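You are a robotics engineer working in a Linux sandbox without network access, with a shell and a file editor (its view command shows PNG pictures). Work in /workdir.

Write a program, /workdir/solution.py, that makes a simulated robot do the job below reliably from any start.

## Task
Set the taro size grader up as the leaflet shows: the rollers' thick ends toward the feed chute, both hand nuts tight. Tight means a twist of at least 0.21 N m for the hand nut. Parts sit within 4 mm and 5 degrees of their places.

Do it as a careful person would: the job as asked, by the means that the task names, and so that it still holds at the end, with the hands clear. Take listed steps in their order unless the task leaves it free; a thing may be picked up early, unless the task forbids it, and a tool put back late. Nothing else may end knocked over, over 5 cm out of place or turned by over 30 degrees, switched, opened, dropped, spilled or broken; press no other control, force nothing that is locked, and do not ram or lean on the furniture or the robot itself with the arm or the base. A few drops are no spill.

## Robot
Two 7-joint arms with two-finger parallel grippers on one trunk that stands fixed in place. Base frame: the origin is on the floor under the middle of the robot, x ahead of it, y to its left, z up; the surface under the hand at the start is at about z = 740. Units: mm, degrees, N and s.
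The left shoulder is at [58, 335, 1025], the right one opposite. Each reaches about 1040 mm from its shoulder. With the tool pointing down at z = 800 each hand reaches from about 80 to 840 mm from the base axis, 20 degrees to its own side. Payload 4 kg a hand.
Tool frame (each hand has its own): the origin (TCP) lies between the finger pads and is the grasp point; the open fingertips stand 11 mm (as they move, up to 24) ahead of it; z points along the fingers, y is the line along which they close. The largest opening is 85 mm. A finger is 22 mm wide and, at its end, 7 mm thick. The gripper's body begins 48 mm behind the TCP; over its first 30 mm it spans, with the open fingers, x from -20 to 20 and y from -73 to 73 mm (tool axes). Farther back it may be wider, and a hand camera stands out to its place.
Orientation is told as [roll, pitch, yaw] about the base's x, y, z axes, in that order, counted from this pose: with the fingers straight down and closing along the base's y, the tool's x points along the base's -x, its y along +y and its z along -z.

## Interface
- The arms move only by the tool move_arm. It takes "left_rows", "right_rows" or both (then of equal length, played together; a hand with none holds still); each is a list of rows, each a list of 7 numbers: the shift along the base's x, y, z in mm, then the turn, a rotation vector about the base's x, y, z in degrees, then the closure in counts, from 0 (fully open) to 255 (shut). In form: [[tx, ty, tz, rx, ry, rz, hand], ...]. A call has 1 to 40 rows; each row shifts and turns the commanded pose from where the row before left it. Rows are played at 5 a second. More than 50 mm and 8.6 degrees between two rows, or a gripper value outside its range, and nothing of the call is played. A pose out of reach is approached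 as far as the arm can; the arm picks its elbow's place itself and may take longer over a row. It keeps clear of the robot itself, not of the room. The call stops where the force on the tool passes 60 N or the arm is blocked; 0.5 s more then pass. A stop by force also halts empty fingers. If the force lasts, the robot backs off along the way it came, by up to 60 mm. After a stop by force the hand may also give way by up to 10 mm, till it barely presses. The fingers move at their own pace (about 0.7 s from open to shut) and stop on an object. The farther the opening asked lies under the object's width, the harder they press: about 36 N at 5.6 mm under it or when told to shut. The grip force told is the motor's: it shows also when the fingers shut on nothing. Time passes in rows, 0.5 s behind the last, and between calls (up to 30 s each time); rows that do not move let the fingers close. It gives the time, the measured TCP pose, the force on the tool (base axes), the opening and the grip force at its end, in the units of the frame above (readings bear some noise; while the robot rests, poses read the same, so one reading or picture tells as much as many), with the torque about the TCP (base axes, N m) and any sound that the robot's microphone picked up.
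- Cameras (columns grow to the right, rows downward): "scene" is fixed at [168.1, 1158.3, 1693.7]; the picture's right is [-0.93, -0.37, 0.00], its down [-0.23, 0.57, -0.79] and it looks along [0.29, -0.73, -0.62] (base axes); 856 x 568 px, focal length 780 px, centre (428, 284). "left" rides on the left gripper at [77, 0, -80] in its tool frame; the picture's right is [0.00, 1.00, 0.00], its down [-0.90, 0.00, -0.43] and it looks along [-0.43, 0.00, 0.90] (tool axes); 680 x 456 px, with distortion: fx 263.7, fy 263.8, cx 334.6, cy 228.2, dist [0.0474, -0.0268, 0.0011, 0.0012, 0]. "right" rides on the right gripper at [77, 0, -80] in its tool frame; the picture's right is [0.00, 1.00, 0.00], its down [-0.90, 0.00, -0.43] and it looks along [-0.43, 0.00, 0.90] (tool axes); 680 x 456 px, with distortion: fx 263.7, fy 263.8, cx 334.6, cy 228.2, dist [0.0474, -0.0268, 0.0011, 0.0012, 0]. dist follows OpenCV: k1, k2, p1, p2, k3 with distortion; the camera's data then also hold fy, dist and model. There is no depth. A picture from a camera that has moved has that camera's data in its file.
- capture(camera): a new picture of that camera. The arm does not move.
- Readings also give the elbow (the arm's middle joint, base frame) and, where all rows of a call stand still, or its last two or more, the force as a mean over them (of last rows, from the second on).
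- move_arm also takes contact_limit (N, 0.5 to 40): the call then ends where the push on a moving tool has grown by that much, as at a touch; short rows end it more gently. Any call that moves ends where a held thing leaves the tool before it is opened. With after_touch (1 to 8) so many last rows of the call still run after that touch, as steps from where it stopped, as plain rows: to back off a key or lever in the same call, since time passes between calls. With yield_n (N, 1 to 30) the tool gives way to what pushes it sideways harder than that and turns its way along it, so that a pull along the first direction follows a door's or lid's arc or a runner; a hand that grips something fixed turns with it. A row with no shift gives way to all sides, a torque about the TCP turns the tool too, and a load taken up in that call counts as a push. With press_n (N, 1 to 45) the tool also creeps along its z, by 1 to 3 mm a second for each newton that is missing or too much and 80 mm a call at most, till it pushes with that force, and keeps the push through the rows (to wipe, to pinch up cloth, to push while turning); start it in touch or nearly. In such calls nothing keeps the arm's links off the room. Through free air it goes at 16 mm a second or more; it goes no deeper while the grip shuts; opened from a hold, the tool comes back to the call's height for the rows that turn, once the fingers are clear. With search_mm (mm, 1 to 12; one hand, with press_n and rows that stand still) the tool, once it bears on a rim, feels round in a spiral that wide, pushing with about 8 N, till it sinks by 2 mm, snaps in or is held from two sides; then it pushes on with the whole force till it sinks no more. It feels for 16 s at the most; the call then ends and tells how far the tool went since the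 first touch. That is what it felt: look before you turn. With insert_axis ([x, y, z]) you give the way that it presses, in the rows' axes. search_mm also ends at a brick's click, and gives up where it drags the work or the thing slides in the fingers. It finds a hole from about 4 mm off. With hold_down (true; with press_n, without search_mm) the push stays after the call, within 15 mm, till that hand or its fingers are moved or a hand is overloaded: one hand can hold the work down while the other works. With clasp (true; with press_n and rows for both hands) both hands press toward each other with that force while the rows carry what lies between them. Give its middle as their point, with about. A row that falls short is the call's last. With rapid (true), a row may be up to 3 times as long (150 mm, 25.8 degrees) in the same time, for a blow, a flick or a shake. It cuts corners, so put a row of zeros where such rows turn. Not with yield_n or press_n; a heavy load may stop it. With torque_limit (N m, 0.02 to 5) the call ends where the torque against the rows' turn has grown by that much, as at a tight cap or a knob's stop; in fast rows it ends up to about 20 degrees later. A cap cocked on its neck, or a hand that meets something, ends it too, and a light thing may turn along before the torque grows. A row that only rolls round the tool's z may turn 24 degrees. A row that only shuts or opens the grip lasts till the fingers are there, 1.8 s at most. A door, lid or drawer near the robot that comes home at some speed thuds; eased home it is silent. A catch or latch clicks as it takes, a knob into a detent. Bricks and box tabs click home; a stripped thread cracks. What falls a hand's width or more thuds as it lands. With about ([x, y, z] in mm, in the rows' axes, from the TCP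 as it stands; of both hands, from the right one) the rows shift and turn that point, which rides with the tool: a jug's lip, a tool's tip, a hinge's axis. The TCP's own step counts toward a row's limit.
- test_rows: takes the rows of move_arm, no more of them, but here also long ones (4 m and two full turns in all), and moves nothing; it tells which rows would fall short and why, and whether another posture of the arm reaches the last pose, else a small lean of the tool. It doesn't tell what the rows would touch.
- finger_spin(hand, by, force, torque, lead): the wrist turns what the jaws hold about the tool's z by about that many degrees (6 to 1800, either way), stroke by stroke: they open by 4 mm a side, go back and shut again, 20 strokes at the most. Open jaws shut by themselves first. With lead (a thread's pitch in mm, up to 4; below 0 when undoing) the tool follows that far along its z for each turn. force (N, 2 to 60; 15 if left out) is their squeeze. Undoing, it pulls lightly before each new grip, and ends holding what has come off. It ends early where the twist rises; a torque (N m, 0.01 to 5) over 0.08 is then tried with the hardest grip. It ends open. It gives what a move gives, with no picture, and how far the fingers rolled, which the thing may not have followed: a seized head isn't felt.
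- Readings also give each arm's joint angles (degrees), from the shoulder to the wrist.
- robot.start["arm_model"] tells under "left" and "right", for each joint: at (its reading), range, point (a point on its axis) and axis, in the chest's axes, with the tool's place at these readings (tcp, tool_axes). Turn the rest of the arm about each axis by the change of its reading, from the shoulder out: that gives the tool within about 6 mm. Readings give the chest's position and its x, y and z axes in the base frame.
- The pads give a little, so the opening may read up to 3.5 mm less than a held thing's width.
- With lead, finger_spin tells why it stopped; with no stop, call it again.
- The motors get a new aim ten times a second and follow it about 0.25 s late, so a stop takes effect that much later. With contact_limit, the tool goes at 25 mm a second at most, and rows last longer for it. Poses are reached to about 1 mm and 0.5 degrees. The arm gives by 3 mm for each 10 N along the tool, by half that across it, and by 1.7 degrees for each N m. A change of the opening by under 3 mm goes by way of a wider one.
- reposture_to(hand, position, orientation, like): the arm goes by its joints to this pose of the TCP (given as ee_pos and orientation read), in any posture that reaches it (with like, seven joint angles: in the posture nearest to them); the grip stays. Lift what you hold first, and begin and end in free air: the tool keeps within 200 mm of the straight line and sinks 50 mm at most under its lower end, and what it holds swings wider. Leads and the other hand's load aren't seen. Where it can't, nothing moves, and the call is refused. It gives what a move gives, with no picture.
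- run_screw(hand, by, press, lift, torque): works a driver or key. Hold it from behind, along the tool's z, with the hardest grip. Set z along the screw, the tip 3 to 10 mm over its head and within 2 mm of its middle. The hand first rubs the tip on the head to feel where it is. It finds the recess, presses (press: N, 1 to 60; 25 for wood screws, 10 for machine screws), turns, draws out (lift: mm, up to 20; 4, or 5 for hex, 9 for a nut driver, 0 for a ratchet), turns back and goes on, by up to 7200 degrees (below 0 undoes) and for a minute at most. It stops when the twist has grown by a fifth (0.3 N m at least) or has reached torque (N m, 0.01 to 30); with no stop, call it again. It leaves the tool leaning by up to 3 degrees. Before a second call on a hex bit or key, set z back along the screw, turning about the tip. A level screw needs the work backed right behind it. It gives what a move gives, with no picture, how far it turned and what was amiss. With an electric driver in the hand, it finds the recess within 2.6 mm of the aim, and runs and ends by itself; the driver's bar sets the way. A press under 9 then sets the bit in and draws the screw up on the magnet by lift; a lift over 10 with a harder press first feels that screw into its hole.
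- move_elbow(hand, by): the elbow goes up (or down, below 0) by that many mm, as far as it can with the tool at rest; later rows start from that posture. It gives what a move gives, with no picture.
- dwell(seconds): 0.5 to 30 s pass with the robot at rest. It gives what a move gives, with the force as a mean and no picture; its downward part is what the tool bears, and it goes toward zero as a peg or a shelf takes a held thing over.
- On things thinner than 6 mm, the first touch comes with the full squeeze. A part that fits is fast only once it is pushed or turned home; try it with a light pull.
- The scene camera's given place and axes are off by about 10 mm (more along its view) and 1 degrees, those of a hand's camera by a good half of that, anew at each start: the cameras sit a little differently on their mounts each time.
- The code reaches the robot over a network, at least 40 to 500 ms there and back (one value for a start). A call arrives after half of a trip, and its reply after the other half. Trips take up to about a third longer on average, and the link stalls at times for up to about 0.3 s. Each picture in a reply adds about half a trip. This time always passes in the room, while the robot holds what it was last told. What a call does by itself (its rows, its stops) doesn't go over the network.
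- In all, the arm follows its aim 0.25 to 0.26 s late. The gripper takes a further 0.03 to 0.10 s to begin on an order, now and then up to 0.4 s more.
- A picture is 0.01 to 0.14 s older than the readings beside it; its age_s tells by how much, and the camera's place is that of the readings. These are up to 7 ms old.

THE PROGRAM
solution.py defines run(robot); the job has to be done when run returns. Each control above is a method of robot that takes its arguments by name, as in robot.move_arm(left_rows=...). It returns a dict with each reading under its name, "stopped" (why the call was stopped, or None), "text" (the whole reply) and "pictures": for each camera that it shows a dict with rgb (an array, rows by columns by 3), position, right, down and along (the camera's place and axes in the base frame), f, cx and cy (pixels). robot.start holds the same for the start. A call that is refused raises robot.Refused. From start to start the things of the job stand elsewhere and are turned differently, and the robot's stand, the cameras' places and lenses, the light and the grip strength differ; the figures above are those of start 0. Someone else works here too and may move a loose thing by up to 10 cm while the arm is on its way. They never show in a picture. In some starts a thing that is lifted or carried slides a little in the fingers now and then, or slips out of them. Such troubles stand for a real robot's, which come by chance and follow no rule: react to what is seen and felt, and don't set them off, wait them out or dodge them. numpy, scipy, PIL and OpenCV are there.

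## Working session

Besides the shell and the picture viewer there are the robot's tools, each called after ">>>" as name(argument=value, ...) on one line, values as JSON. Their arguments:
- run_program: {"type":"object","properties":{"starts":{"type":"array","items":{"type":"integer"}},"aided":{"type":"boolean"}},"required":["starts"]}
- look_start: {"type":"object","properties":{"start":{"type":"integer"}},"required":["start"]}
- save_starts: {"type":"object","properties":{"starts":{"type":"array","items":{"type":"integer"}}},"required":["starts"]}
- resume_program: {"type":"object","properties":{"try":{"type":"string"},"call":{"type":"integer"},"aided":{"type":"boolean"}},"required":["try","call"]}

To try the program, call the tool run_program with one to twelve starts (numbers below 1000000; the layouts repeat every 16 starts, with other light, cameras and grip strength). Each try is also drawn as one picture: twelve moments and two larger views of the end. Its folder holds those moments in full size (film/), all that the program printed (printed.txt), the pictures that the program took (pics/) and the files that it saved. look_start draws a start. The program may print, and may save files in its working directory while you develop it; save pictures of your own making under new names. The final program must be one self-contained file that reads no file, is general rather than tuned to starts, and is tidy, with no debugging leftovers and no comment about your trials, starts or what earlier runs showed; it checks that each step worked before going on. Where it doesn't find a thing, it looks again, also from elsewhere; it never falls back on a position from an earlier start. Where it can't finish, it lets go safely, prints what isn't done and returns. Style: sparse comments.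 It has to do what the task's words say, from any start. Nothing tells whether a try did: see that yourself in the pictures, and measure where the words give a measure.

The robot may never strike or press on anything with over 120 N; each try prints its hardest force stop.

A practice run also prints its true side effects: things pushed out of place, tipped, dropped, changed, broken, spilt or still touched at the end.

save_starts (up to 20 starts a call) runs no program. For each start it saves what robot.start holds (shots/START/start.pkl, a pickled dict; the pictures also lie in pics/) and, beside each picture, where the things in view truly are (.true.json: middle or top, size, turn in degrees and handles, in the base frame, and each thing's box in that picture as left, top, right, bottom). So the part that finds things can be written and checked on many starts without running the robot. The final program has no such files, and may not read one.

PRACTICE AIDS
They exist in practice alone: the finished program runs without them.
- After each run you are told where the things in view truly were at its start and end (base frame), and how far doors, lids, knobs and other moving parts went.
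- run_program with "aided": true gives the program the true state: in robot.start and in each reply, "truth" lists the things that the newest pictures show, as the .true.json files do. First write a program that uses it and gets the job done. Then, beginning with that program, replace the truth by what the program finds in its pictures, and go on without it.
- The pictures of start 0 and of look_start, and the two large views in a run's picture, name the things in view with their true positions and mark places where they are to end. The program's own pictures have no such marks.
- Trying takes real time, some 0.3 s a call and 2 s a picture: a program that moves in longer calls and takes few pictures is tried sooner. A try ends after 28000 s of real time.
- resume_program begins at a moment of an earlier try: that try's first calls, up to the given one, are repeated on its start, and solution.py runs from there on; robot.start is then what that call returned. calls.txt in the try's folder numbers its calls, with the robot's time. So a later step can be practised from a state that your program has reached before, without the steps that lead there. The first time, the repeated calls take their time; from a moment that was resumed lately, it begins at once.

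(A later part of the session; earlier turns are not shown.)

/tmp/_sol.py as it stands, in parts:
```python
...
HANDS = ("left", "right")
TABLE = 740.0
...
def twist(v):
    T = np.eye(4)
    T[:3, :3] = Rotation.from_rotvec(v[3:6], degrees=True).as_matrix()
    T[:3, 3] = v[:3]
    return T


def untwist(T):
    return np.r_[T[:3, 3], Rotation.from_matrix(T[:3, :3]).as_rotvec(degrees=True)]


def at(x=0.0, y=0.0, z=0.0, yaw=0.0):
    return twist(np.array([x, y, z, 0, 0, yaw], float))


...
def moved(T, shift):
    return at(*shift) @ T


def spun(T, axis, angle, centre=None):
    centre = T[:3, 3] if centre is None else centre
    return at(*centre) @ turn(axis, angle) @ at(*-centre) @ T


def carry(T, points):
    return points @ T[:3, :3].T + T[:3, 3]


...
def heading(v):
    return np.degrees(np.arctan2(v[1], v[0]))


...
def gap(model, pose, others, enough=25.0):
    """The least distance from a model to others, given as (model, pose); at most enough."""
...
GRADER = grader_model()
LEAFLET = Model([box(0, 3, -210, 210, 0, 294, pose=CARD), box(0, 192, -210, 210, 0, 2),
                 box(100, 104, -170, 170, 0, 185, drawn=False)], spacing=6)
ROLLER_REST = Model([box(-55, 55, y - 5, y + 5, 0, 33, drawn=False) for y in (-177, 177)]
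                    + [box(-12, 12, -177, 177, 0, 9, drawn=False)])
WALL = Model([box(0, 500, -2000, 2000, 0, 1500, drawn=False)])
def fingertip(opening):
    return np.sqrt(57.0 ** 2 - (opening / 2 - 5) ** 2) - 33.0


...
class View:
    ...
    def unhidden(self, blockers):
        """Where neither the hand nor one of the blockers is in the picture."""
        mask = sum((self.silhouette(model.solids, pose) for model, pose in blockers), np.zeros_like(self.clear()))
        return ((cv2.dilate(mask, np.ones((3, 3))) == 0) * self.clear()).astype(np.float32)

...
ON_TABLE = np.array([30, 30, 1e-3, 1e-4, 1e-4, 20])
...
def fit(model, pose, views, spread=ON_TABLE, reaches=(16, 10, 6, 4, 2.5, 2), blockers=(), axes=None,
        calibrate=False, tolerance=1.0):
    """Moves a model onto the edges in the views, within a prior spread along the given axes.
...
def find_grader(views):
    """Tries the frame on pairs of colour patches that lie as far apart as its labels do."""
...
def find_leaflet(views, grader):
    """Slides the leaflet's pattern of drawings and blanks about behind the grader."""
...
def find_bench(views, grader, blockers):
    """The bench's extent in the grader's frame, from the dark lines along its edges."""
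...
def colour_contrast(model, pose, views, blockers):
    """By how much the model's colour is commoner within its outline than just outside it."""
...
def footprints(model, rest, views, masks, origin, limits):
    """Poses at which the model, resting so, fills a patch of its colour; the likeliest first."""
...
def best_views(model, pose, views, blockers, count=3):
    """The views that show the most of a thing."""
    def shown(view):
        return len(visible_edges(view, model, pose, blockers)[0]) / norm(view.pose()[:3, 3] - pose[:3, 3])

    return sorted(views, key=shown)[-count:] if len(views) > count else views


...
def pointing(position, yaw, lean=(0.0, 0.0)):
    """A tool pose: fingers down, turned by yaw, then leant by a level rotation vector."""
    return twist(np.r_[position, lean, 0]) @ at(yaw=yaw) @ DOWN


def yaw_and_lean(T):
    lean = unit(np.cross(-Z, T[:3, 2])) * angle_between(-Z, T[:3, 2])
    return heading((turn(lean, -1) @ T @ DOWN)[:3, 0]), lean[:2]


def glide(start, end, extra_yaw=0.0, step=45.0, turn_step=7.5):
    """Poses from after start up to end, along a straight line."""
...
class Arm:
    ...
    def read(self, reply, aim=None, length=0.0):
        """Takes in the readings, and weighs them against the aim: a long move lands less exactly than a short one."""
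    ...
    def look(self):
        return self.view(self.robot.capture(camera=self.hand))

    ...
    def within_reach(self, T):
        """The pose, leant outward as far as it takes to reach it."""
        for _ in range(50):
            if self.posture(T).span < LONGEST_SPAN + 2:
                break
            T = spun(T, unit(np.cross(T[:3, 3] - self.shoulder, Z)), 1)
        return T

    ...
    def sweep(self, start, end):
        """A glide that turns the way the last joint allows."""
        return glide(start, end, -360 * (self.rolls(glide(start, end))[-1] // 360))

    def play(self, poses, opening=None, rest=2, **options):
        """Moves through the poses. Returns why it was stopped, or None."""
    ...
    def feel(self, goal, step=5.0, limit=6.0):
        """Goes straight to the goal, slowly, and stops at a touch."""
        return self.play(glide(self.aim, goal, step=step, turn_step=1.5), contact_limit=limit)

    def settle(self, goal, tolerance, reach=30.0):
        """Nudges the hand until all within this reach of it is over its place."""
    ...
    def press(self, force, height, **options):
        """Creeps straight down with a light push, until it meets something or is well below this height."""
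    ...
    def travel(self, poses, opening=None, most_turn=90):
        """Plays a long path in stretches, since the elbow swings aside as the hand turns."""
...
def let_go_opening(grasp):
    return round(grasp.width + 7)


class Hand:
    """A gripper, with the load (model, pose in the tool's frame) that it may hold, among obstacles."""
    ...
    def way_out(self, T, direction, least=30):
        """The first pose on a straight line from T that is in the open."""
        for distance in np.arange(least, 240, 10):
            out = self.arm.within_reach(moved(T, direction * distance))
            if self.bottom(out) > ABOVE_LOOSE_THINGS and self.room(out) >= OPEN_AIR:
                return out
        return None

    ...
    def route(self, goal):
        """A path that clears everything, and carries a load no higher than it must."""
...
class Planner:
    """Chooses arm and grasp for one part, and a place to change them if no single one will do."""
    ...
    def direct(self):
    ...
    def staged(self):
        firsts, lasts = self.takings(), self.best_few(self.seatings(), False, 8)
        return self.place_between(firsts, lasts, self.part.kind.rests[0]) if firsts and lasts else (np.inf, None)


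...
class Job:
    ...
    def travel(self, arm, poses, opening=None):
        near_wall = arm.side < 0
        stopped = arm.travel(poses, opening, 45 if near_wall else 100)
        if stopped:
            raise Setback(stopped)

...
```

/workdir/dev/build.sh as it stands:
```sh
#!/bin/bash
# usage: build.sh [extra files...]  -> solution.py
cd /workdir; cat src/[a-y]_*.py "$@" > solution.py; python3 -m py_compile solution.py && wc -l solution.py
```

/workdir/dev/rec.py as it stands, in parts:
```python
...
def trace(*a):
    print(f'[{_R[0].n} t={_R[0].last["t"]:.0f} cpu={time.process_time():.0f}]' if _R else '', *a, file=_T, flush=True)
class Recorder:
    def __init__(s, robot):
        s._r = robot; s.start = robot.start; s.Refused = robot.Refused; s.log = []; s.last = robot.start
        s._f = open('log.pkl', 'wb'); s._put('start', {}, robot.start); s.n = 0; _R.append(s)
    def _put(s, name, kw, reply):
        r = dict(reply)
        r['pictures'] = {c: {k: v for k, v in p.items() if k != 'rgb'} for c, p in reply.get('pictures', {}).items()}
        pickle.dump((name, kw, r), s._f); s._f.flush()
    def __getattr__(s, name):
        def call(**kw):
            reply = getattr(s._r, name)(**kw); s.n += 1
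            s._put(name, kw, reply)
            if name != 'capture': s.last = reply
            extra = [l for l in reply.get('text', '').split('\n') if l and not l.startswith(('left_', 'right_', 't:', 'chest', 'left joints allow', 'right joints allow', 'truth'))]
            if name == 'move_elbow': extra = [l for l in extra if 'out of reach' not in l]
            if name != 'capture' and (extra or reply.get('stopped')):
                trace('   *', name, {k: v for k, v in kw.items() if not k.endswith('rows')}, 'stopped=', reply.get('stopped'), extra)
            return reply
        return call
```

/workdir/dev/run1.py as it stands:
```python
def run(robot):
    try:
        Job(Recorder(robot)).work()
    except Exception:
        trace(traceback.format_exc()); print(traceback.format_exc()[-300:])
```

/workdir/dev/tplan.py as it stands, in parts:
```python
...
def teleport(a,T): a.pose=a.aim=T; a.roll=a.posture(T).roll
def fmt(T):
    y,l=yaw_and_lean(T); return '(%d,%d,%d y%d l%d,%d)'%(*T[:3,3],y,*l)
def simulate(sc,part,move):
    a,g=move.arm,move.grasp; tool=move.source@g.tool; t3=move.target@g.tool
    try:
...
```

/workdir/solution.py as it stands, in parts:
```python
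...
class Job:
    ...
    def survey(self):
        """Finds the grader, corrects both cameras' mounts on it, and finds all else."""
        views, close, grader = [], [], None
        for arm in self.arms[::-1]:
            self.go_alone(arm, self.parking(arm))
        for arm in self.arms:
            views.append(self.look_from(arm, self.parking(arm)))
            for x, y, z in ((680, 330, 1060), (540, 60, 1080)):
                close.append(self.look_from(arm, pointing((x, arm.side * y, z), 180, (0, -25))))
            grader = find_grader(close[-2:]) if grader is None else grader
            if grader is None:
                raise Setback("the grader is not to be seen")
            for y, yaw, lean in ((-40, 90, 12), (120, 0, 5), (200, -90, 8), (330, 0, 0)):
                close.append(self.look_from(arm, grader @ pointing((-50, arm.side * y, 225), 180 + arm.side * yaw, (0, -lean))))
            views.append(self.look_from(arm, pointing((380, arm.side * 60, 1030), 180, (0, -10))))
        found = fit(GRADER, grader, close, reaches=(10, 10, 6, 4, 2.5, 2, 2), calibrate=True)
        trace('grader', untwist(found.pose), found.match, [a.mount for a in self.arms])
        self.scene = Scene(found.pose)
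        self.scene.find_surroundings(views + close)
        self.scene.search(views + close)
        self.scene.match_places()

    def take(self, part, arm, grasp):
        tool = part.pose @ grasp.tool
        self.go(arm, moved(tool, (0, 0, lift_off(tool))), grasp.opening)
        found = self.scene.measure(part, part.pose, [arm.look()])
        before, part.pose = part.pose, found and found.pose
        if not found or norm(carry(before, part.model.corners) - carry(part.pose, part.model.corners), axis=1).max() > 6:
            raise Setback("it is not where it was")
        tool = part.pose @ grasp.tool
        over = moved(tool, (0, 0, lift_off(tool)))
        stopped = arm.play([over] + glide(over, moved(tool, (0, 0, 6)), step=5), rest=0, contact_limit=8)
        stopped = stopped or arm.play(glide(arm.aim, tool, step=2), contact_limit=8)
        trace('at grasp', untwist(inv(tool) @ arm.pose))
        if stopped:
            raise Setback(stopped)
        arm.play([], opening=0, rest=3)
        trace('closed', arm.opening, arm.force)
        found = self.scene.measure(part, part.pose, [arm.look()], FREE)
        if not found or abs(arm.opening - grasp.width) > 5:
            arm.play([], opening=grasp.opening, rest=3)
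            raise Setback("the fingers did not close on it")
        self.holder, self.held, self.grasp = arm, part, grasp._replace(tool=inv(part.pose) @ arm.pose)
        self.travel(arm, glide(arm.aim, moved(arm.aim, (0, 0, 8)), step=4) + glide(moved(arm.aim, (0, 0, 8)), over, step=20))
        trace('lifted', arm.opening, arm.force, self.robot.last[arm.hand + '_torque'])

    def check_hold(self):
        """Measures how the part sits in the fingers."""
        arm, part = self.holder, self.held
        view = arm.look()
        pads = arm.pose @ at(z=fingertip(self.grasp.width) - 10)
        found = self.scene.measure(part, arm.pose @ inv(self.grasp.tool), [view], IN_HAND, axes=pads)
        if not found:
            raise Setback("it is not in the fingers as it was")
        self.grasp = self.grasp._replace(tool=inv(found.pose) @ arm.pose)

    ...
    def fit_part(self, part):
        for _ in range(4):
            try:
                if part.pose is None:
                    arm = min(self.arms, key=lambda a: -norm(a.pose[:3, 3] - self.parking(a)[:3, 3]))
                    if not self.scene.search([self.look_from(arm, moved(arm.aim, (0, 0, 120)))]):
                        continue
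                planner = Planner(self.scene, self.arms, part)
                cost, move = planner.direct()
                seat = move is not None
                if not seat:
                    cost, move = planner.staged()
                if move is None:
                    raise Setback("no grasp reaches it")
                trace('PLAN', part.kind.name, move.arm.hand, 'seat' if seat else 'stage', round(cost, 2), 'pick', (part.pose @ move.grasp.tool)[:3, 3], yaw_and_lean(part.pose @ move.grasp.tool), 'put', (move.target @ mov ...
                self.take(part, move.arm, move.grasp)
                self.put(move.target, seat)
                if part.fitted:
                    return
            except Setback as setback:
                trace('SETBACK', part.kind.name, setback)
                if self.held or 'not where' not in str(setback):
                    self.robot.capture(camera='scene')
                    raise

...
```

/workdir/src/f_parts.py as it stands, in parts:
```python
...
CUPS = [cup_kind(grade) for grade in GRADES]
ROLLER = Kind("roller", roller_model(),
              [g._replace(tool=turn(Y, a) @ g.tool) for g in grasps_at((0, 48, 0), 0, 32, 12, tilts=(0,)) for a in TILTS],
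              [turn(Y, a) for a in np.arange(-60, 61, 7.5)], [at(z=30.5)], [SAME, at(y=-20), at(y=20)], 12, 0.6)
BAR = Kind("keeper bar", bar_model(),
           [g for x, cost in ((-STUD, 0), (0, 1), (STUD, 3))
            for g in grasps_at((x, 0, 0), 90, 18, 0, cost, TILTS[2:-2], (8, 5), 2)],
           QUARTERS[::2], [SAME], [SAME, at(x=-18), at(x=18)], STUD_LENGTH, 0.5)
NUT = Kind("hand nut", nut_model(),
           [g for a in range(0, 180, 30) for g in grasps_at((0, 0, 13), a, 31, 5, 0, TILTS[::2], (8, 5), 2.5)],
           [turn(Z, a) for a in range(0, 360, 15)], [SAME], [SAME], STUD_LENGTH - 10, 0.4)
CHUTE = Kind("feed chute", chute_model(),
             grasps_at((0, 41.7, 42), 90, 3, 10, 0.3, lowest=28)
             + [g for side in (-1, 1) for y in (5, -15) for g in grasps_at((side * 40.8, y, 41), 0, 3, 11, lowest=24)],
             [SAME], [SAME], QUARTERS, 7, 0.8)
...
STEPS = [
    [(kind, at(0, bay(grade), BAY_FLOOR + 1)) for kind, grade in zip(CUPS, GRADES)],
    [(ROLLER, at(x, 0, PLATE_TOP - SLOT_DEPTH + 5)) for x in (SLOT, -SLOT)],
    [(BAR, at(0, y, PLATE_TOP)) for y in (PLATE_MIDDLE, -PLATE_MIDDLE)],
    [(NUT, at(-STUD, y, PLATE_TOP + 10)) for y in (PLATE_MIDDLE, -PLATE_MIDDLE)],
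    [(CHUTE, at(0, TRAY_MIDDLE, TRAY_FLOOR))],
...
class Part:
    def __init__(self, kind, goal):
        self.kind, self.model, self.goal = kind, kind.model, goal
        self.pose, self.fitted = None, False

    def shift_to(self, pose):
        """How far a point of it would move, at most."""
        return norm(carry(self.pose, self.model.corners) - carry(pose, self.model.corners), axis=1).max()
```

```bash
cd /workdir && cat > src/g_scene.py <<'EOF'


# ---------------------------------------------------------------- what stands where

SURE, FAIR = 0.7, 0.52


class Setback(Exception):
    """A step did not work out and has to be planned anew."""


class Scene:
    def __init__(self, grader):
        self.grader, self.limits = grader, None
        self.sights, self.walls, self.rest = [(GRADER, grader)], [], []
        self.steps = [[Part(kind, grader @ goal) for kind, goal in step] for step in STEPS]
        self.parts = [part for step in self.steps for part in step]

    def blockers(self, without=None):
        return self.sights + [(p.model, p.pose) for p in self.parts if p is not without and p.pose is not None]

    def obstacles(self, without=None):
        return self.blockers(without) + self.rest + self.walls

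    def missing(self):
        return [part for part in self.parts if part.pose is None]

    def find_surroundings(self, views):
        leaflet = find_leaflet(best_views(LEAFLET, self.grader @ at(x=130), views, [], 6), self.grader)
        if leaflet is not None:
            self.sights = [(GRADER, self.grader), (LEAFLET, leaflet)]
        self.limits = find_bench(views, self.grader, self.sights)
        self.walls = [(WALL, self.grader @ at(x=self.limits[1, 0])),
                      (WALL, self.grader @ at(y=self.limits[0, 1], yaw=-90))]
        return leaflet is not None

    def rate(self, part, pose, views, spread=ON_TABLE, axes=None):
        """Fits the part near this pose; gives how well it agrees with the pictures, and the pose."""
        blockers = self.blockers(part)
        views = best_views(part.model, pose, views, blockers)
        found = fit(part.model, pose, views, spread, blockers=blockers, axes=axes)
        contrast = colour_contrast(part.model, found.pose, views, blockers)
        trace('  rate', part.kind.name, untwist(found.pose), 'm %.2f w %.2f c %.2f n %d' % (found.match, found.weakest, contrast, found.count), 'delta', untwist(inv(pose) @ found.pose))
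        return (found.match + found.weakest + contrast) / 3 * (found.count > 15), found.pose

    def measure(self, part, guesses, views, spread=ON_TABLE, axes=None, enough=SURE):
        """The part's pose, from the best of the guesses; None if it is not to be seen there."""
        best = (FAIR, None)
        for guess in guesses:
            best = max(best, self.rate(part, guess, views, spread, axes), key=lambda pair: pair[0])
            if best[0] > enough:
                break
        return best[1]

    def search(self, views):
        """Looks for the parts whose place is not known."""
        for kind in CUPS + [ROLLER, CHUTE, BAR, NUT]:
            for rest in kind.rests:
                missing = [part for part in self.missing() if part.kind is kind]
                if not missing:
                    break
                masks = [view.unhidden(self.blockers()) for view in views]
                for _, guess in footprints(kind.model, rest, views, masks, self.grader, self.limits):
                    if missing and gap(kind.model, guess, self.blockers(), 0) > -6:
                        pose = self.measure(missing[0], [guess @ slip for slip in kind.mistaken], views, enough=0.85)
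                        if pose is not None and gap(kind.model, pose, self.blockers(), 0) > -4:
                            missing.pop(0).pose = pose
        rollers = [part.pose for part in self.parts if part.kind is ROLLER and part.pose is not None]
        if len(rollers) == 2 and not self.rest:
            self.rest = [(ROLLER_REST, at(*sum(rollers)[:2, 3] / 2, TABLE, heading(rollers[0][:, 0])))]
EOF
cat > src/i_job.py <<'EOF'


# ---------------------------------------------------------------- the job

IN_HAND = np.array([6, 0.4, 6, 0.8, 8, 0.8])
SET_DOWN = np.array([5, 5, 3, 3, 3, 5.0])
TIGHT = 0.3


def check(stopped):
    if stopped:
        raise Setback(stopped)


class Job:
    def __init__(self, robot):
        self.robot = robot
        self.arms = [Arm(robot, hand) for hand in HANDS]
        self.scene = None
        self.holder = self.held = self.grasp = None

    def hand(self, arm, opening=0):
        load = (self.held.model, inv(self.grasp.tool)) if arm is self.holder else None
        return Hand(arm, self.scene.obstacles(self.held) if self.scene else [], max(arm.opening, opening), load)

    @staticmethod
    def parking(arm):
        return pointing((350, arm.side * 350, 1060), 180, (0, -15))

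    def go(self, arm, goal, opening=None):
        """Moves one hand, once the other is out of the way."""
        if goal is None:
            raise Setback("there is no room for the hand")
        for other in self.arms:
            if other is not arm and norm(other.pose[:3, 3] - self.parking(other)[:3, 3]) > 30:
                self.go_alone(other, self.parking(other))
        self.go_alone(arm, goal, opening)

    def go_alone(self, arm, goal, opening=None):
        poses = self.hand(arm, opening or 0).route(goal) if self.scene else arm.sweep(arm.aim, goal)
        check(arm.travel(poses, opening, most_turn=45 if arm.side < 0 else 100))

    def withdraw(self, arm, direction, least=30):
        """Moves the hand carefully out into the open."""
        out = self.hand(arm).way_out(arm.aim, direction, least)
        out = arm.within_reach(moved(arm.aim, direction * least)) if out is None else out
        check(arm.play(glide(arm.aim, out, step=12, turn_step=3)))

    def look_from(self, arm, pose):
        self.go(arm, arm.within_reach(pose), 85)
        return arm.look()

    def survey(self):
        """Finds the grader, corrects both cameras' mounts on it, and finds all else."""
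        views, close, grader = [], [], None
        for arm in self.arms[::-1]:
            self.go_alone(arm, self.parking(arm))
        for arm in self.arms:
            views.append(self.look_from(arm, self.parking(arm)))
            for x, y, z in ((680, 330, 1060), (540, 60, 1080)):
                close.append(self.look_from(arm, pointing((x, arm.side * y, z), 180, (0, -25))))
            grader = find_grader(close[-2:]) if grader is None else grader
            if grader is None:
                raise Setback("the grader is not to be seen")
            for y, yaw, lean in ((-40, 90, 12), (120, 0, 5), (200, -90, 8), (330, 0, 0)):
                close.append(self.look_from(arm, grader @ pointing((-50, arm.side * y, 225), 180 + arm.side * yaw, (0, -lean))))
            views.append(self.look_from(arm, pointing((380, arm.side * 60, 1030), 180, (0, -10))))
        found = fit(GRADER, grader, close, reaches=(10, 10, 6, 4, 2.5, 2, 2), calibrate=True)
        trace('grader', untwist(found.pose), found.match, [a.mount for a in self.arms])
        self.scene = Scene(found.pose)
        self.scene.find_surroundings(views + close)
        self.scene.search(views + close)

    def look_round(self, part):
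        """Looks for a part from several sides of where it last was."""
        arm = min(self.arms, key=lambda a: norm(a.shoulder - part.last_seen))
        views, out = [], heading(part.last_seen - arm.shoulder)
        for swing, back in ((0, 110), (50, 120), (-50, 120), (0, 230)):
            pose = at(*part.last_seen[:2], 0, out + swing) @ pointing((-back, 0, TABLE + 250), 180, (0, -22))
            try:
                views.append(self.look_from(arm, pose))
            except Setback:
                continue
            if len(views) > 1:
                self.scene.search(views)
                if part.pose is not None:
                    return

    def take(self, part, move):
        arm, grasp, part.pose = move.arm, move.grasp, move.source
        tool = part.pose @ grasp.tool
        self.go(arm, Hand(arm, self.scene.obstacles(), grasp.opening).way_out(tool, -tool[:3, 2], 45), grasp.opening)
        on_table = abs(carry(part.pose, part.model.corners)[:, 2].min() - TABLE) < 0.5 or part.kind is ROLLER
        pose = self.scene.measure(part, [part.pose @ slip for slip in part.kind.mistaken], [arm.look()], ON_TABLE if on_table else SET_DOWN)
        part.last_seen = part.pose[:3, 3]
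        shift, part.pose = np.inf if pose is None else part.shift_to(pose), pose
        if shift > 6:
            raise Setback("it is not where it was")
        tool = part.pose @ grasp.tool
        near = tool @ at(z=-32)
        check(arm.feel(near) or arm.settle(near, 1.5 * part.kind.play))
        stopped = arm.feel(tool, step=3)
        trace('at grasp', untwist(inv(tool) @ arm.pose))
        if stopped and norm((arm.pose - tool)[:3, 3]) > 3:
            raise Setback(stopped)
        arm.settle(tool, 1.5 * part.kind.play)
        miss = untwist(inv(tool) @ arm.pose)
        arm.play([], opening=0, rest=3)
        trace('closed', arm.opening, arm.force, miss)
        if abs(arm.opening - grasp.width) > min(4, 0.6 * grasp.width):
            part.pose = None
            arm.play([], opening=grasp.opening, rest=3)
            raise Setback("the fingers did not close on it")
        self.holder, self.held, self.grasp = arm, part, grasp._replace(tool=grasp.tool @ twist(miss * (1, 0, 1, 0, 1, 0)))
        self.withdraw(arm, Z)
        trace('lifted', arm.opening, arm.force, self.robot.last[arm.hand + '_torque'])

    def check_hold(self):
        """Measures how the part sits in the fingers; gives how far it has slid."""
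        arm, part = self.holder, self.held
        view = arm.look()
        part.pose, pads = arm.pose @ inv(self.grasp.tool), arm.pose @ at(z=fingertip(self.grasp.width) - 10)
        guesses = [spun(part.pose, pads[:3, 1], angle, pads[:3, 3]) for angle in (0, 12, -12, 25, -25)]
        pose = self.scene.measure(part, guesses, [view], IN_HAND, pads, enough=0.6)
        if pose is None:
            raise Setback("it is not in the fingers as it was")
        self.grasp = self.grasp._replace(tool=inv(pose) @ arm.pose)
        g = fit(GRADER, self.scene.grader, [view], np.array([1.5, 1.5, 1.5, .01, .01, .3]), (3, 2, 2), self.scene.blockers()[1:], at(*part.goal[:3, 3]))
        trace('   local grader', (g.pose @ inv(self.scene.grader) @ part.goal - part.goal)[:3, 3], untwist(inv(self.scene.grader) @ g.pose)[5], g.match, g.count)
        return part.shift_to(pose)

    def put(self, target):
        arm, part = self.holder, self.held
        seat, reach = target is part.goal, part.model.radius * 1.2
        self.go(arm, self.hand(arm).way_out(target @ self.grasp.tool, Z))
        for attempt in range(4):
            self.check_hold()
            tool = target @ self.grasp.tool
            over = moved(tool, Z * (part.kind.entry + 3 if seat else 5))
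            if over[2, 3] < arm.aim[2, 3] - 30:
                check(arm.settle(moved(tool, Z * (arm.aim[2, 3] - tool[2, 3])), 1.2))
            check(arm.feel(over) or arm.settle(over, part.kind.play if seat else 3, reach))
            trace('over', (arm.pose - over)[:3, 3], untwist(inv(over) @ arm.pose)[3:], arm.force)
            check(arm.press(2.5, tool[2, 3]))
            height = arm.pose[2, 3] - tool[2, 3]
            trace('down', (arm.pose - tool)[:3, 3], untwist(inv(tool) @ arm.pose)[3:], arm.force, self.robot.last[arm.hand + '_torque'])
            if height < 2.5 or not seat or part.kind is NUT:
                break
            arm.look()
            check(arm.press(3, tool[2, 3], yield_n=1))
            height = arm.pose[2, 3] - tool[2, 3]
            trace('yielded', (arm.pose - tool)[:3, 3], untwist(inv(tool) @ arm.pose)[3:], arm.force, self.robot.last[arm.hand + '_torque'])
            if height < 2.5:
                break
            self.withdraw(arm, Z, 10)
        else:
            raise Setback("it does not go in")
        if seat and part.kind is NUT:
            arm.look()
            for k in range(6):
                reply = arm.read(self.robot.finger_spin(hand=arm.hand, by=720, force=15, torque=TIGHT, lead=1.25))
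                trace('spin', (arm.pose - tool)[:3, 3], arm.opening, arm.force, arm.roll)
                arm.look()
                if 'twist' in reply['text'] or 'tight' in reply['text']:
                    break
        self.let_go(target, seat)

    def let_go(self, target, seat):
        arm, part = self.holder, self.held
        arm.play([], opening=max(let_go_opening(self.grasp), arm.opening), rest=3)
        trace('opened', arm.opening, arm.force)
        part.pose, part.last_seen, self.holder, self.held = target, target[:3, 3], None, None
        self.withdraw(arm, -arm.pose[:3, 2], 45)
        part.pose = self.scene.measure(part, [target], [arm.look()], SET_DOWN if seat else ON_TABLE)
        if part.pose is None:
            raise Setback("it did not stay where it was put")
        miss = untwist(inv(target) @ part.pose)
        part.fitted = seat and norm(miss[:3]) < 3.5 and norm(miss[3:]) < 3.5
        trace('RESULT', part.kind.name, part.fitted, miss)

    def next_move(self, waiting):
        def plan(part):
            return Planner(self.scene, self.arms, part).direct()

        plans = [plan(part) for part in waiting] if len(waiting) == 2 and waiting[0].kind is waiting[1].kind else None
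        if plans:
            first, second = waiting
            first.pose, second.pose = second.pose, first.pose
            swapped = [plan(part) for part in waiting]
            if sum(min(cost, 30) for cost, _ in swapped) < sum(min(cost, 30) for cost, _ in plans):
                plans = swapped
            else:
                first.pose, second.pose = second.pose, first.pose
        for part, (_, move) in zip(waiting, plans or map(plan, waiting)):
            if move:
                return part, move
        for part in waiting:
            move = Planner(self.scene, self.arms, part).staged()[1]
            if move:
                return part, move
        raise Setback("no grasp reaches it")

    def do_step(self, step):
        for _ in range(2 * len(step) + 4):
            waiting = [part for part in step if not part.fitted]
            if not waiting:
                return
            try:
                for part in self.scene.missing():
                    self.look_round(part)
                part, move = self.next_move(waiting)
                trace('PLAN', part.kind.name, move.arm.hand, 'seat' if move.target is part.goal else 'stage', fmt(move.source @ move.grasp.tool), '->', fmt(move.target @ move.grasp.tool), move.grasp.opening)
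                self.take(part, move)
                self.put(move.target)
            except Setback as setback:
                trace('SETBACK', setback)
                self.robot.capture(camera='scene')
                if self.held or 'not where' not in str(setback):
                    raise

    def work(self):
        self.survey()
        for step in self.scene.steps[FIRST_STEP:]:
            self.do_step(step)
        for arm in self.arms:
            self.go(arm, self.parking(arm))
EOF
sed -i 's/self.pose, self.fitted = None, False/self.pose, self.last_seen, self.fitted = None, goal[:3, 3], False/' src/f_parts.py
python3 - <<'EOF'
s=open('/workdir/dev/rec.py').read()
s=s.replace("class Recorder:","""def fmt(T):
    y, l = yaw_and_lean(T); return '(%d,%d,%d y%d l%d,%d)' % (*T[:3, 3], y, *l)
FIRST_STEP = 0
class Recorder:""")
s=s.replace("""trace('   *', name, {k: v for k, v in kw.items() if not k.endswith('rows')}, 'stopped=', reply.get('stopped'), extra)""",
"""trace('   *', name, {k: v for k, v in kw.items() if not k.endswith('rows')}, ' | '.join(extra).replace('; the commanded pose now lies on the row\\'s line, as far along as the tool got', '').replace('the force on the tool changed by as much as was asked', 'touch'))""")
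open('/workdir/dev/rec.py','w').write(s)
EOF
sed -i '/match_places/d' dev/tplan.py; echo "FIRST_STEP = 2" > /tmp/first.py; dev/build.sh dev/rec.py /tmp/first.py dev/run1.py
```

```text
1440 solution.py
```

>>> run_program(starts=[0,2,4,6,8,9], aided=true)

```text
start 0: the program ran to its end; ended at 142 s after 65 calls; force stops 0; side effects: grader keeper is still touched; picture: runs/010_start0/film.png
truly, at the start (base frame, mm): green grade cup middle [775.0, -267.0, 768.0], turned -150.0 degrees; yellow grade cup middle [556.0, -425.0, 768.0], turned 127.0 degrees; orange grade cup middle [795.0, -438.0, 768.0], turned -19.0 degrees; red grade cup middle [581.0, -241.0, 768.0], turned 68.0 degrees; stepped roller middle [484.0, 43.0, 770.0], turned -87.0 degrees; keeper bar middle [393.0, 346.0, 745.0], turned 72.0 degrees; stepped roller middle [556.0, 46.0, 770.0], turned -87.0 degrees; keeper bar middle [643.0, 523.0, 745.0], turned 64.0 degrees; feed chute middle [688.0, 382.0, 766.0], turned -159.0 degrees; hand nut middle [355.0, 126.0, 749.0], turned -1.0 degrees; hand nut middle [405.0, 20.0, 749.0], turned 142.0 degrees; roller rest middle [519.0, 44.0, 756.0], turned -87.0 degrees
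truly, at the end (base frame, mm): green grade cup middle [775.0, -267.0, 768.0], turned -150.0 degrees; yellow grade cup middle [556.0, -425.0, 768.0], turned 127.0 degrees; orange grade cup middle [795.0, -438.0, 768.0], turned -19.0 degrees; red grade cup middle [581.0, -241.0, 768.0], turned 68.0 degrees; stepped roller middle [484.0, 43.0, 770.0], turned -87.0 degrees; keeper bar middle [694.0, 203.0, 911.0], turned 90.0 degrees; stepped roller middle [556.0, 46.0, 770.0], turned -87.0 degrees; keeper bar middle [643.0, 523.0, 745.0], turned 64.0 degrees; feed chute middle [688.0, 382.0, 766.0], turned -159.0 degrees; hand nut middle [355.0, 126.0, 749.0], turned -1.0 degrees; hand nut middle [405.0, 20.0, 749.0], turned 142.0 degrees; roller rest middle [519.0, 44.0, 756.0], turned -87.0 degrees; leaflet middle [914.0, 47.0, 873.0], turned -95.0 degrees
_step
    self.put(move.target)
    ~~~~~~~~^^^^^^^^^^^^^
  File "solution.py", line 1315, in put
    self.check_hold()
    ~~~~~~~~~~~~~~~^^
  File "solution.py", line 1304, in check_hold
    raise Setback("it is not in the fingers as it was")
<run_path>.Setback: it is not in the fingers as it was

start 2: the program ran to its end; ended at 210 s after 98 calls; force stops 0; side effects: grader keeper is still touched; picture: runs/010_start2/film.png
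truly, at the start (base frame, mm): green grade cup middle [631.0, -232.0, 768.0], turned -108.0 degrees; yellow grade cup middle [480.0, -383.0, 768.0], turned -5.0 degrees; orange grade cup middle [762.0, -304.0, 768.0], turned 8.0 degrees; red grade cup middle [376.0, -151.0, 768.0], turned -163.0 degrees; stepped roller middle [484.0, 45.0, 770.0], turned -90.0 degrees; keeper bar middle [554.0, 411.0, 745.0], turned -85.0 degrees; stepped roller middle [556.0, 45.0, 770.0], turned -90.0 degrees; keeper bar middle [387.0, 69.0, 745.0], turned -158.0 degrees; feed chute middle [858.0, 389.0, 766.0], turned -139.0 degrees; hand nut middle [568.0, 338.0, 749.0], turned -172.0 degrees; hand nut middle [432.0, 426.0, 749.0], turned 79.0 degrees; roller rest middle [519.0, 45.0, 756.0], turned -90.0 degrees
truly, at the end (base frame, mm): green grade cup middle [631.0, -232.0, 768.0], turned -108.0 degrees; yellow grade cup middle [480.0, -383.0, 768.0], turned -5.0 degrees; orange grade cup middle [762.0, -304.0, 768.0], turned 8.0 degrees; red grade cup middle [376.0, -151.0, 768.0], turned -163.0 degrees; stepped roller middle [484.0, 45.0, 770.0], turned -90.0 degrees; keeper bar middle [694.0, 205.0, 870.0], turned -90.0 degrees; stepped roller middle [556.0, 45.0, 770.0], turned -90.0 degrees; keeper bar middle [693.0, -152.0, 910.0], turned 90.0 degrees; feed chute middle [858.0, 389.0, 766.0], turned -139.0 degrees; hand nut middle [568.0, 338.0, 749.0], turned -172.0 degrees; hand nut middle [432.0, 426.0, 749.0], turned 79.0 degrees; roller rest middle [519.0, 45.0, 756.0], turned -90.0 degrees; leaflet middle [907.0, 22.0, 873.0], turned -92.0 degrees
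_step
    self.put(move.target)
    ~~~~~~~~^^^^^^^^^^^^^
  File "solution.py", line 1315, in put
    self.check_hold()
    ~~~~~~~~~~~~~~~^^
  File "solution.py", line 1304, in check_hold
    raise Setback("it is not in the fingers as it was")
<run_path>.Setback: it is not in the fingers as it was

start 4: the program ran to its end; ended at 240 s after 101 calls; force stops 0; side effects: none; picture: runs/010_start4/film.png
truly, at the start (base frame, mm): green grade cup middle [691.0, -261.0, 768.0], turned -57.0 degrees; yellow grade cup middle [375.0, -325.0, 768.0], turned 16.0 degrees; orange grade cup middle [764.0, -421.0, 768.0], turned 159.0 degrees; red grade cup middle [548.0, -280.0, 768.0], turned 7.0 degrees; stepped roller middle [469.0, 72.0, 770.0], turned -87.0 degrees; keeper bar middle [459.0, 441.0, 745.0], turned -46.0 degrees; stepped roller middle [541.0, 76.0, 770.0], turned -87.0 degrees; keeper bar middle [683.0, 508.0, 745.0], turned -82.0 degrees; feed chute middle [637.0, 380.0, 766.0], turned -120.0 degrees; hand nut middle [471.0, 341.0, 749.0], turned 88.0 degrees; hand nut middle [397.0, 212.0, 749.0], turned 148.0 degrees; roller rest middle [504.0, 74.0, 756.0], turned -87.0 degrees
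truly, at the end (base frame, mm): green grade cup middle [691.0, -261.0, 768.0], turned -57.0 degrees; yellow grade cup middle [375.0, -325.0, 768.0], turned 16.0 degrees; orange grade cup middle [764.0, -421.0, 768.0], turned 159.0 degrees; red grade cup middle [548.0, -280.0, 768.0], turned 7.0 degrees; stepped roller middle [469.0, 72.0, 770.0], turned -87.0 degrees; keeper bar middle [459.0, 441.0, 745.0], turned -46.0 degrees; stepped roller middle [541.0, 76.0, 770.0], turned -87.0 degrees; keeper bar middle [693.0, 205.0, 870.0], turned -90.0 degrees; feed chute middle [637.0, 380.0, 766.0], turned -120.0 degrees; hand nut middle [471.0, 341.0, 749.0], turned 88.0 degrees; hand nut middle [397.0, 212.0, 749.0], turned 148.0 degrees; roller rest middle [504.0, 74.0, 756.0], turned -87.0 degrees
02, in work
    self.do_step(step)
    ~~~~~~~~~~~~^^^^^^
  File "solution.py", line 1391, in do_step
    self.take(part, move)
    ~~~~~~~~~^^^^^^^^^^^^
  File "solution.py", line 1291, in take
    raise Setback("the fingers did not close on it")
<run_path>.Setback: the fingers did not close on it

start 6: the program ran to its end; ended at 329 s after 139 calls; force stops 0; side effects: grader keeper is still touched; picture: runs/010_start6/film.png
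truly, at the start (base frame, mm): green grade cup middle [751.0, -283.0, 768.0], turned -90.0 degrees; yellow grade cup middle [460.0, -404.0, 768.0], turned 134.0 degrees; orange grade cup middle [754.0, -448.0, 768.0], turned -55.0 degrees; red grade cup middle [569.0, -219.0, 768.0], turned -97.0 degrees; stepped roller middle [490.0, 62.0, 770.0], turned -91.0 degrees; keeper bar middle [565.0, 389.0, 745.0], turned -106.0 degrees; stepped roller middle [562.0, 61.0, 770.0], turned -91.0 degrees; keeper bar middle [572.0, 518.0, 745.0], turned 118.0 degrees; feed chute middle [743.0, 383.0, 766.0], turned -44.0 degrees; hand nut middle [414.0, 335.0, 749.0], turned 127.0 degrees; hand nut middle [390.0, -39.0, 749.0], turned -100.0 degrees; roller rest middle [525.0, 62.0, 756.0], turned -91.0 degrees
truly, at the end (base frame, mm): green grade cup middle [751.0, -283.0, 768.0], turned -90.0 degrees; yellow grade cup middle [460.0, -404.0, 768.0], turned 134.0 degrees; orange grade cup middle [754.0, -448.0, 768.0], turned -55.0 degrees; red grade cup middle [569.0, -219.0, 768.0], turned -97.0 degrees; stepped roller middle [490.0, 62.0, 770.0], turned -91.0 degrees; keeper bar middle [690.0, -155.0, 910.0], turned -90.0 degrees; stepped roller middle [562.0, 61.0, 770.0], turned -91.0 degrees; keeper bar middle [694.0, 204.0, 870.0], turned 90.0 degrees; feed chute middle [743.0, 383.0, 766.0], turned -44.0 degrees; hand nut middle [414.0, 335.0, 749.0], turned 127.0 degrees; hand nut middle [390.0, -39.0, 749.0], turned -100.0 degrees; roller rest middle [525.0, 62.0, 756.0], turned -91.0 degrees; leaflet middle [892.0, 7.0, 873.0], turned -86.0 degrees
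  File "solution.py", line 1402, in work
    self.do_step(step)
    ~~~~~~~~~~~~^^^^^^
  File "solution.py", line 1392, in do_step
    self.put(move.target)
    ~~~~~~~~^^^^^^^^^^^^^
  File "solution.py", line 1335, in put
    raise Setback("it does not go in")
<run_path>.Setback: it does not go in

start 8: the program ran to its end; ended at 195 s after 87 calls; force stops 0; side effects: grader keeper is still touched; picture: runs/010_start8/film.png
truly, at the start (base frame, mm): green grade cup middle [732.0, -238.0, 768.0], turned -112.0 degrees; yellow grade cup middle [555.0, -426.0, 768.0], turned 168.0 degrees; orange grade cup middle [720.0, -393.0, 768.0], turned 33.0 degrees; red grade cup middle [464.0, -260.0, 768.0], turned -103.0 degrees; stepped roller middle [483.0, 50.0, 770.0], turned -92.0 degrees; keeper bar middle [346.0, 205.0, 745.0], turned -131.0 degrees; stepped roller middle [555.0, 48.0, 770.0], turned -92.0 degrees; keeper bar middle [431.0, 369.0, 745.0], turned -118.0 degrees; feed chute middle [704.0, 390.0, 766.0], turned 86.0 degrees; hand nut middle [396.0, 103.0, 749.0], turned 97.0 degrees; hand nut middle [487.0, 486.0, 749.0], turned -86.0 degrees; roller rest middle [518.0, 49.0, 756.0], turned -92.0 degrees
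truly, at the end (base frame, mm): green grade cup middle [732.0, -238.0, 768.0], turned -112.0 degrees; yellow grade cup middle [555.0, -426.0, 768.0], turned 168.0 degrees; orange grade cup middle [720.0, -393.0, 768.0], turned 33.0 degrees; red grade cup middle [464.0, -260.0, 768.0], turned -103.0 degrees; stepped roller middle [483.0, 50.0, 770.0], turned -92.0 degrees; keeper bar middle [694.0, -153.0, 910.0], turned 90.0 degrees; stepped roller middle [555.0, 48.0, 770.0], turned -92.0 degrees; keeper bar middle [694.0, 204.0, 870.0], turned -90.0 degrees; feed chute middle [704.0, 390.0, 766.0], turned 86.0 degrees; hand nut middle [396.0, 103.0, 749.0], turned 97.0 degrees; hand nut middle [487.0, 486.0, 749.0], turned -86.0 degrees; roller rest middle [518.0, 49.0, 756.0], turned -92.0 degrees; leaflet middle [904.0, 59.0, 873.0], turned -95.0 degrees
_step
    self.put(move.target)
    ~~~~~~~~^^^^^^^^^^^^^
  File "solution.py", line 1315, in put
    self.check_hold()
    ~~~~~~~~~~~~~~~^^
  File "solution.py", line 1304, in check_hold
    raise Setback("it is not in the fingers as it was")
<run_path>.Setback: it is not in the fingers as it was

start 9: the program ran to its end; ended at 225 s after 105 calls; force stops 0; side effects: none; picture: runs/010_start9/film.png
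truly, at the start (base frame, mm): green grade cup middle [694.0, -226.0, 768.0], turned -74.0 degrees; yellow grade cup middle [463.0, -378.0, 768.0], turned -64.0 degrees; orange grade cup middle [658.0, -398.0, 768.0], turned -62.0 degrees; red grade cup middle [476.0, -214.0, 768.0], turned 116.0 degrees; stepped roller middle [486.0, 69.0, 770.0], turned -90.0 degrees; keeper bar middle [590.0, 393.0, 745.0], turned -55.0 degrees; stepped roller middle [558.0, 68.0, 770.0], turned -90.0 degrees; keeper bar middle [425.0, 371.0, 745.0], turned -24.0 degrees; feed chute middle [785.0, 467.0, 766.0], turned 55.0 degrees; hand nut middle [541.0, 561.0, 749.0], turned 95.0 degrees; hand nut middle [420.0, 9.0, 749.0], turned 168.0 degrees; roller rest middle [521.0, 69.0, 756.0], turned -90.0 degrees
truly, at the end (base frame, mm): yellow grade cup middle [463.0, -378.0, 768.0], turned -64.0 degrees; orange grade cup middle [658.0, -398.0, 768.0], turned -62.0 degrees; red grade cup middle [476.0, -214.0, 768.0], turned 116.0 degrees; stepped roller middle [486.0, 69.0, 770.0], turned -90.0 degrees; keeper bar middle [694.0, 205.0, 870.0], turned -90.0 degrees; stepped roller middle [558.0, 68.0, 770.0], turned -90.0 degrees; keeper bar middle [425.0, 371.0, 745.0], turned -24.0 degrees; feed chute middle [785.0, 467.0, 766.0], turned 55.0 degrees; hand nut middle [541.0, 561.0, 749.0], turned 95.0 degrees; hand nut middle [420.0, 9.0, 749.0], turned 168.0 degrees; roller rest middle [521.0, 69.0, 756.0], turned -90.0 degrees
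02, in work
    self.do_step(step)
    ~~~~~~~~~~~~^^^^^^
  File "solution.py", line 1391, in do_step
    self.take(part, move)
    ~~~~~~~~~^^^^^^^^^^^^
  File "solution.py", line 1291, in take
    raise Setback("the fingers did not close on it")
<run_path>.Setback: the fingers did not close on it
```

```bash
cd /workdir; cat > dev/tr.sh <<'EOF'
#!/bin/bash
# tr.sh run [from-call] [to-call]
awk -v a=${2:-0} -v b=${3:-9999} '/^\[/{n=substr($1,2)+0} /^\[/ && n>=a && n<=b' /workdir/runs/$1/trace.txt | sed 's/ t=[0-9]* cpu=[0-9]*//; s/  */ /g; s/keeper //; s/hand nut/nut/; s/\[ /[/g' | cut -c1-${W:-190}
EOF
chmod +x dev/tr.sh; dev/tr.sh 010_start6 51; dev/tr.sh 010_start0 52| tail -n 14
```

```text
[56] grader [693.87 25.98 740. -0. -0. 0.02] 0.8059620596205962 [array([-0.67, -2.89, -5.06, -0.13, -0.25, -0.07, -0. ]), array([1.49, 2.37, -9.53, 0.21, -0.22, 0.13, -0. ])]
[56] rate red cup [568.77 -218.77 740. -0. 0. 173.32] m 0.71 w 0.62 c 0.98 n 843 delta [-0.59 -1.41 -0. 0. 0. 3.01]
[56] rate red cup [551.86 -196.42 740. -0. -0. -97.14] m 0.35 w 0.18 c 0.47 n 1011 delta [-20.6 -19.84 0. 0. 0. 2.55]
[56] rate orange cup [753.72 -447.57 740. -0. 0. 34.56] m 0.78 w 0.67 c 0.99 n 882 delta [1.67 3.01 0. -0. 0. 0.48]
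[56] rate orange cup [756.81 -456.43 740. -0. 0. 154.69] m 0.22 w 0.19 c 0.52 n 874 delta [-6.05 0.72 -0. -0. 0. 30.62]
[56] rate yellow cup [460.03 -404.25 740. -0. 0. 43.68] m 0.65 w 0.56 c 0.99 n 983 delta [1.38 1.23 0. -0. 0. -4.02]
[56] rate yellow cup [459.28 -433.46 740. -0. 0. 132.23] m 0.33 w 0.14 c 0.53 n 779 delta [-17.88 20.72 -0. 0. -0. -5.47]
[56] rate green cup [751.36 -283.3 740. -0. -0. 0.3 ] m 0.66 w 0.62 c 0.88 n 947 delta [0.4 2.71 -0. -0. -0. 0.29]
[56] rate green cup [751.08 -282.49 740. -0. 0. 62.87] m 0.21 w 0.09 c 0.51 n 877 delta [3.52 -0.12 -0. 0. 0. -27.15]
[56] rate roller [562.01 61.93 770.5 -0. -0. -0.78] m 0.82 w 0.72 c 0.94 n 1057 delta [0.15 -3. -0. -0. 0. -0.8 ]
[56] rate roller [562.13 62.22 770.5 -0. -0. -0.72] m 0.84 w 0.76 c 0.94 n 1147 delta [0.27 17.29 -0. -0. 0. -0.74]
[56] rate roller [562.04 71.8 770.5 -0. -0. -0.83] m 0.59 w 0.14 c 0.89 n 1080 delta [0.19 -13.14 0. -0. 0. -0.85]
[56] rate roller [490.13 63.17 770.5 -0. -0. -0.84] m 0.85 w 0.75 c 0.95 n 1045 delta [0.31 -1.73 0. -0. -0. 0.43]
[56] rate roller [490.13 63.17 770.5 -0. -0. -0.84] m 0.85 w 0.75 c 0.94 n 1045 delta [0.31 18.27 0. -0. -0. 0.43]
[56] rate roller [490.22 69.55 770.5 -0. -0. -0.84] m 0.62 w 0.12 c 0.94 n 1053 delta [0.26 -15.36 0. -0. -0. 0.43]
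[56] rate feed chute [746.46 386.03 740. -0. 0. 137.47] m 0.43 w 0.25 c 0.59 n 798 delta [-1.34 -5.44 -0. -0. -0. 0.7 ]
[56] rate feed chute [742.52 383.81 740. -0. -0. -134.03] m 0.62 w 0.42 c 0.62 n 810 delta [-1.11 -0.01 0. -0. 0. -0.8 ]
[56] rate feed chute [742.82 382.5 740. -0. -0. -43.61] m 0.46 w 0.38 c 0.70 n 849 delta [1.11 0.37 -0. 0. 0. -0.37]
[56] rate feed chute [742.54 383.73 740. -0. 0. 46.05] m 0.76 w 0.75 c 0.72 n 800 delta [1.08 -0.06 0. 0. -0. -0.72]
[56] rate bar [564.6 389.3 740. -0. -0. -15.68] m 0.84 w 0.84 c 0.91 n 965 delta [-1.05 3.2 0. -0. 0. -0.24]
[56] rate bar [572.28 519.05 740. -0. 0. 27.54] m 0.89 w 0.85 c 0.89 n 860 delta [-0.71 1.67 0. -0. 0. -1.67]
[56] rate nut [390.48 -38.68 740. -0. -0. -145.62] m 0.87 w 0.76 c 0.93 n 300 delta [-2.88 0.67 0. -0. -0. -7.88]
[56] rate nut [413.72 335.47 740. -0. -0. -136.76] m 0.97 w 0.96 c 0.89 n 300 delta [-1.83 0.88 0. 0. 0. 0.98]
[56] PLAN bar left seat (510,486,765 y-152 l0,0) -> (623,204,891 y-179 l0,0) 34
[62] rate bar [572.64 518.81 740. -0. 0. 27.52] m 0.90 w 0.83 c 0.71 n 163 delta [0.21 -0.38 0. -0. -0. -0.03]
[65] at grasp [0.4 0.25 0.2 -0.1 -0.2 0.02]
[66] closed 18.2 [0.3 -0.1 0.3] [0.4 0.25 0.2 -0.1 -0.2 0.02]
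[67] lifted 18.2 [0.2 -0.2 0.2] [-0.04, 0.05, 0.02]
[69] rate bar [693.72 204.71 904.55 -0.32 0.29 0.24] m 0.83 w 0.72 c 0.41 n 113 delta [-0.78 -0.03 -0.3 -0.03 0.01 0.12]
[69] local grader [0.1 -0.05 0.07] -0.021767649862834727 0.903041825095057 526
[70] over [0.04 0.02 0.6 ] [-0.33 -0.31 -0.2 ] [-1.1 0.1 0.6]
[72] down [0.04 -0.28 -0.4 ] [-0.33 -0.11 -0.2 ] [-0.4 -0.2 4.1] [0.05, 0.11, 0.02]
[73] opened 25.0 [-0.4 -0.5 0.7]
[75] rate bar [691.59 204.65 865.03 -0.11 -0.25 0.17] m 0.86 w 0.83 c 0.49 n 154 delta [-2.22 -0.33 -0.27 -0.11 -0.25 0.15]
[75] RESULT bar True [-2.22 -0.33 -0.27 -0.11 -0.25 0.15]
[75] PLAN bar left seat (485,411,767 y-15 l-8,-28) -> (611,-153,892 y0 l0,-29) 34
[78] rate bar [565.69 389.33 740. -0. -0. -15.68] m 0.95 w 0.63 c 0.87 n 239 delta [1.04 0.32 -0. 0. -0. -0. ]
[84] at grasp [-0.07 0.36 -0.09 0.16 0.1 0.1 ]
[85] closed 17.8 [0. 0.2 0.9] [-0.07 0.36 -0.09 0.16 0.1 0.1 ]
[86] lifted 17.8 [-0.1 -0.8 -0.4] [-0.01, -0.01, -0.03]
[91] rate bar [695.59 -153.87 904.54 0.18 -0.35 -0.23] m 0.98 w 0.94 c 0.85 n 159 delta [2.17 -0.29 -0.91 0.08 -0.09 -0.39]
[91] local grader [0.58 1.01 0.67] 0.05094919883779376 0.7937743190661478 514
[95] over [0.19 0.13 -0.47] [-0.07 0.01 0.05] [0.3 0.3 0.1]
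[96] down [-0.31 -0.17 20.73] [-0.07 -0.09 0.05] [0.9 0.1 1.8] [0.01, -0.03, -0.02]
[98] yielded [-0.42 -0.19 20.96] [-0.07 -0.09 0.05] [0.4 0. 2.8] [-0.04, 0.0, -0.01]
[100] rate bar [693.64 -152.75 903.81 0.03 -0.14 0.2 ] m 0.99 w 0.98 c 0.89 n 158 delta [0.68 0.2 -0.19 -0.03 -0.1 0.22]
[100] local grader [0.44 0.89 0.96] 0.017662765189283527 0.8115384615384615 520
[109] over [-0.15 0.48 0.21] [-0.14 0.1 -0.16] [-0.4 -0.3 -1.1]
[110] down [-0.15 0.28 20.71] [-0.09 0.1 -0.25] [0.4 0.5 0.5] [-0.02, -0.03, -0.01]
[112] yielded [0.44 -0.65 20.35] [-0.09 0. -0.25] [-0.1 1.2 2.4] [-0.04, -0.06, 0.0]
[114] rate bar [694.39 -153.36 904.27 0.03 0.09 0.36] m 1.00 w 1.00 c 0.89 n 158 delta [-0.02 0.13 -0.01 0.02 0.01 0.1 ]
[114] local grader [0.61 0.93 0.83] 0.012622167710487676 0.8486590038314177 522
[120] over [0.12 0.05 0.11] [0.19 0.22 0.11] [1. 0.1 0.1]
[121] down [-0.38 -0.25 20.31] [0.09 0.12 0.11] [0.4 0. 3.3] [-0.01, -0.05, 0.0]
[123] yielded [-0.57 -0.43 20.45] [0.09 0.12 0.11] [0.5 -0.1 2.2] [0.0, 0.0, 0.01]
[125] rate bar [694.29 -153.55 903.58 0.02 0.14 -0.2 ] m 0.99 w 0.98 c 0.90 n 157 delta [0.41 0.12 -0.12 0.07 -0.06 -0.04]
[125] local grader [0.37 0.83 0.72] 0.007677247683410864 0.832046332046332 518
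[134] over [0.23 -0.11 -0.31] [-0.05 -0.35 0.35] [-0.6 -0.5 -0.7]
[135] down [-0.27 -0.11 20.39] [0.1 0.15 0.09] [-0.1 0.1 2.9] [0.0, -0.01, -0.02]
[137] yielded [-0.66 -0.06 20.3 ] [0.1 0.15 0.09] [0.7 0.8 2. ] [-0.01, -0.05, 0.04]
[138] SETBACK it does not go in
[139] Traceback (most recent call last):
[55] rate bar [392.43 346.28 740. -0. -0. -18.15] m 0.86 w 0.78 c 0.53 n 159 delta [0.4 0.02 0. 0. -0. 0.04]
[59] at grasp [-0.87 0.56 1.12 -0.02 -0.1 -0.15]
[61] closed 18.1 [1.1 0. 0.1] [-0.03 -0.36 0.91 -0.02 -0.1 -0.15]
[62] lifted 18.1 [-0.6 -0.5 -0.5] [-0.01, 0.03, 0.01]
[64] rate bar [704.06 203.99 926.48 -0.05 -8.64 0.1 ] m 0.64 w 0.48 c 0.29 n 91 delta [10.85 0.5 19.81 0.06 -8.36 0.27]
[64] rate bar [701.22 203.98 925.96 -0.09 -9.73 0.16] m 0.57 w 0.38 c 0.28 n 93 delta [7.79 0.48 3.17 0.06 2.56 0.32]
[64] rate bar [693.28 202.68 905.76 -0.19 0.04 -0.47] m 0.78 w 0.26 c 0.29 n 106 delta [1.22 -0.81 13.74 -0.06 -11.68 -0.31]
[64] rate bar [698.95 203.97 925.7 -0.12 -10.67 0.19] m 0.54 w 0.29 c 0.30 n 93 delta [1.6 0.46 -13.11 0.07 14.62 0.35]
[64] rate bar [694.12 202.66 905.45 -0.19 0.77 -0.49] m 0.76 w 0.24 c 0.29 n 106 delta [-0.01 -0.83 29.54 -0.03 -23.95 -0.33]
[64] SETBACK it is not in the fingers as it was
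[65] Traceback (most recent call last):
```

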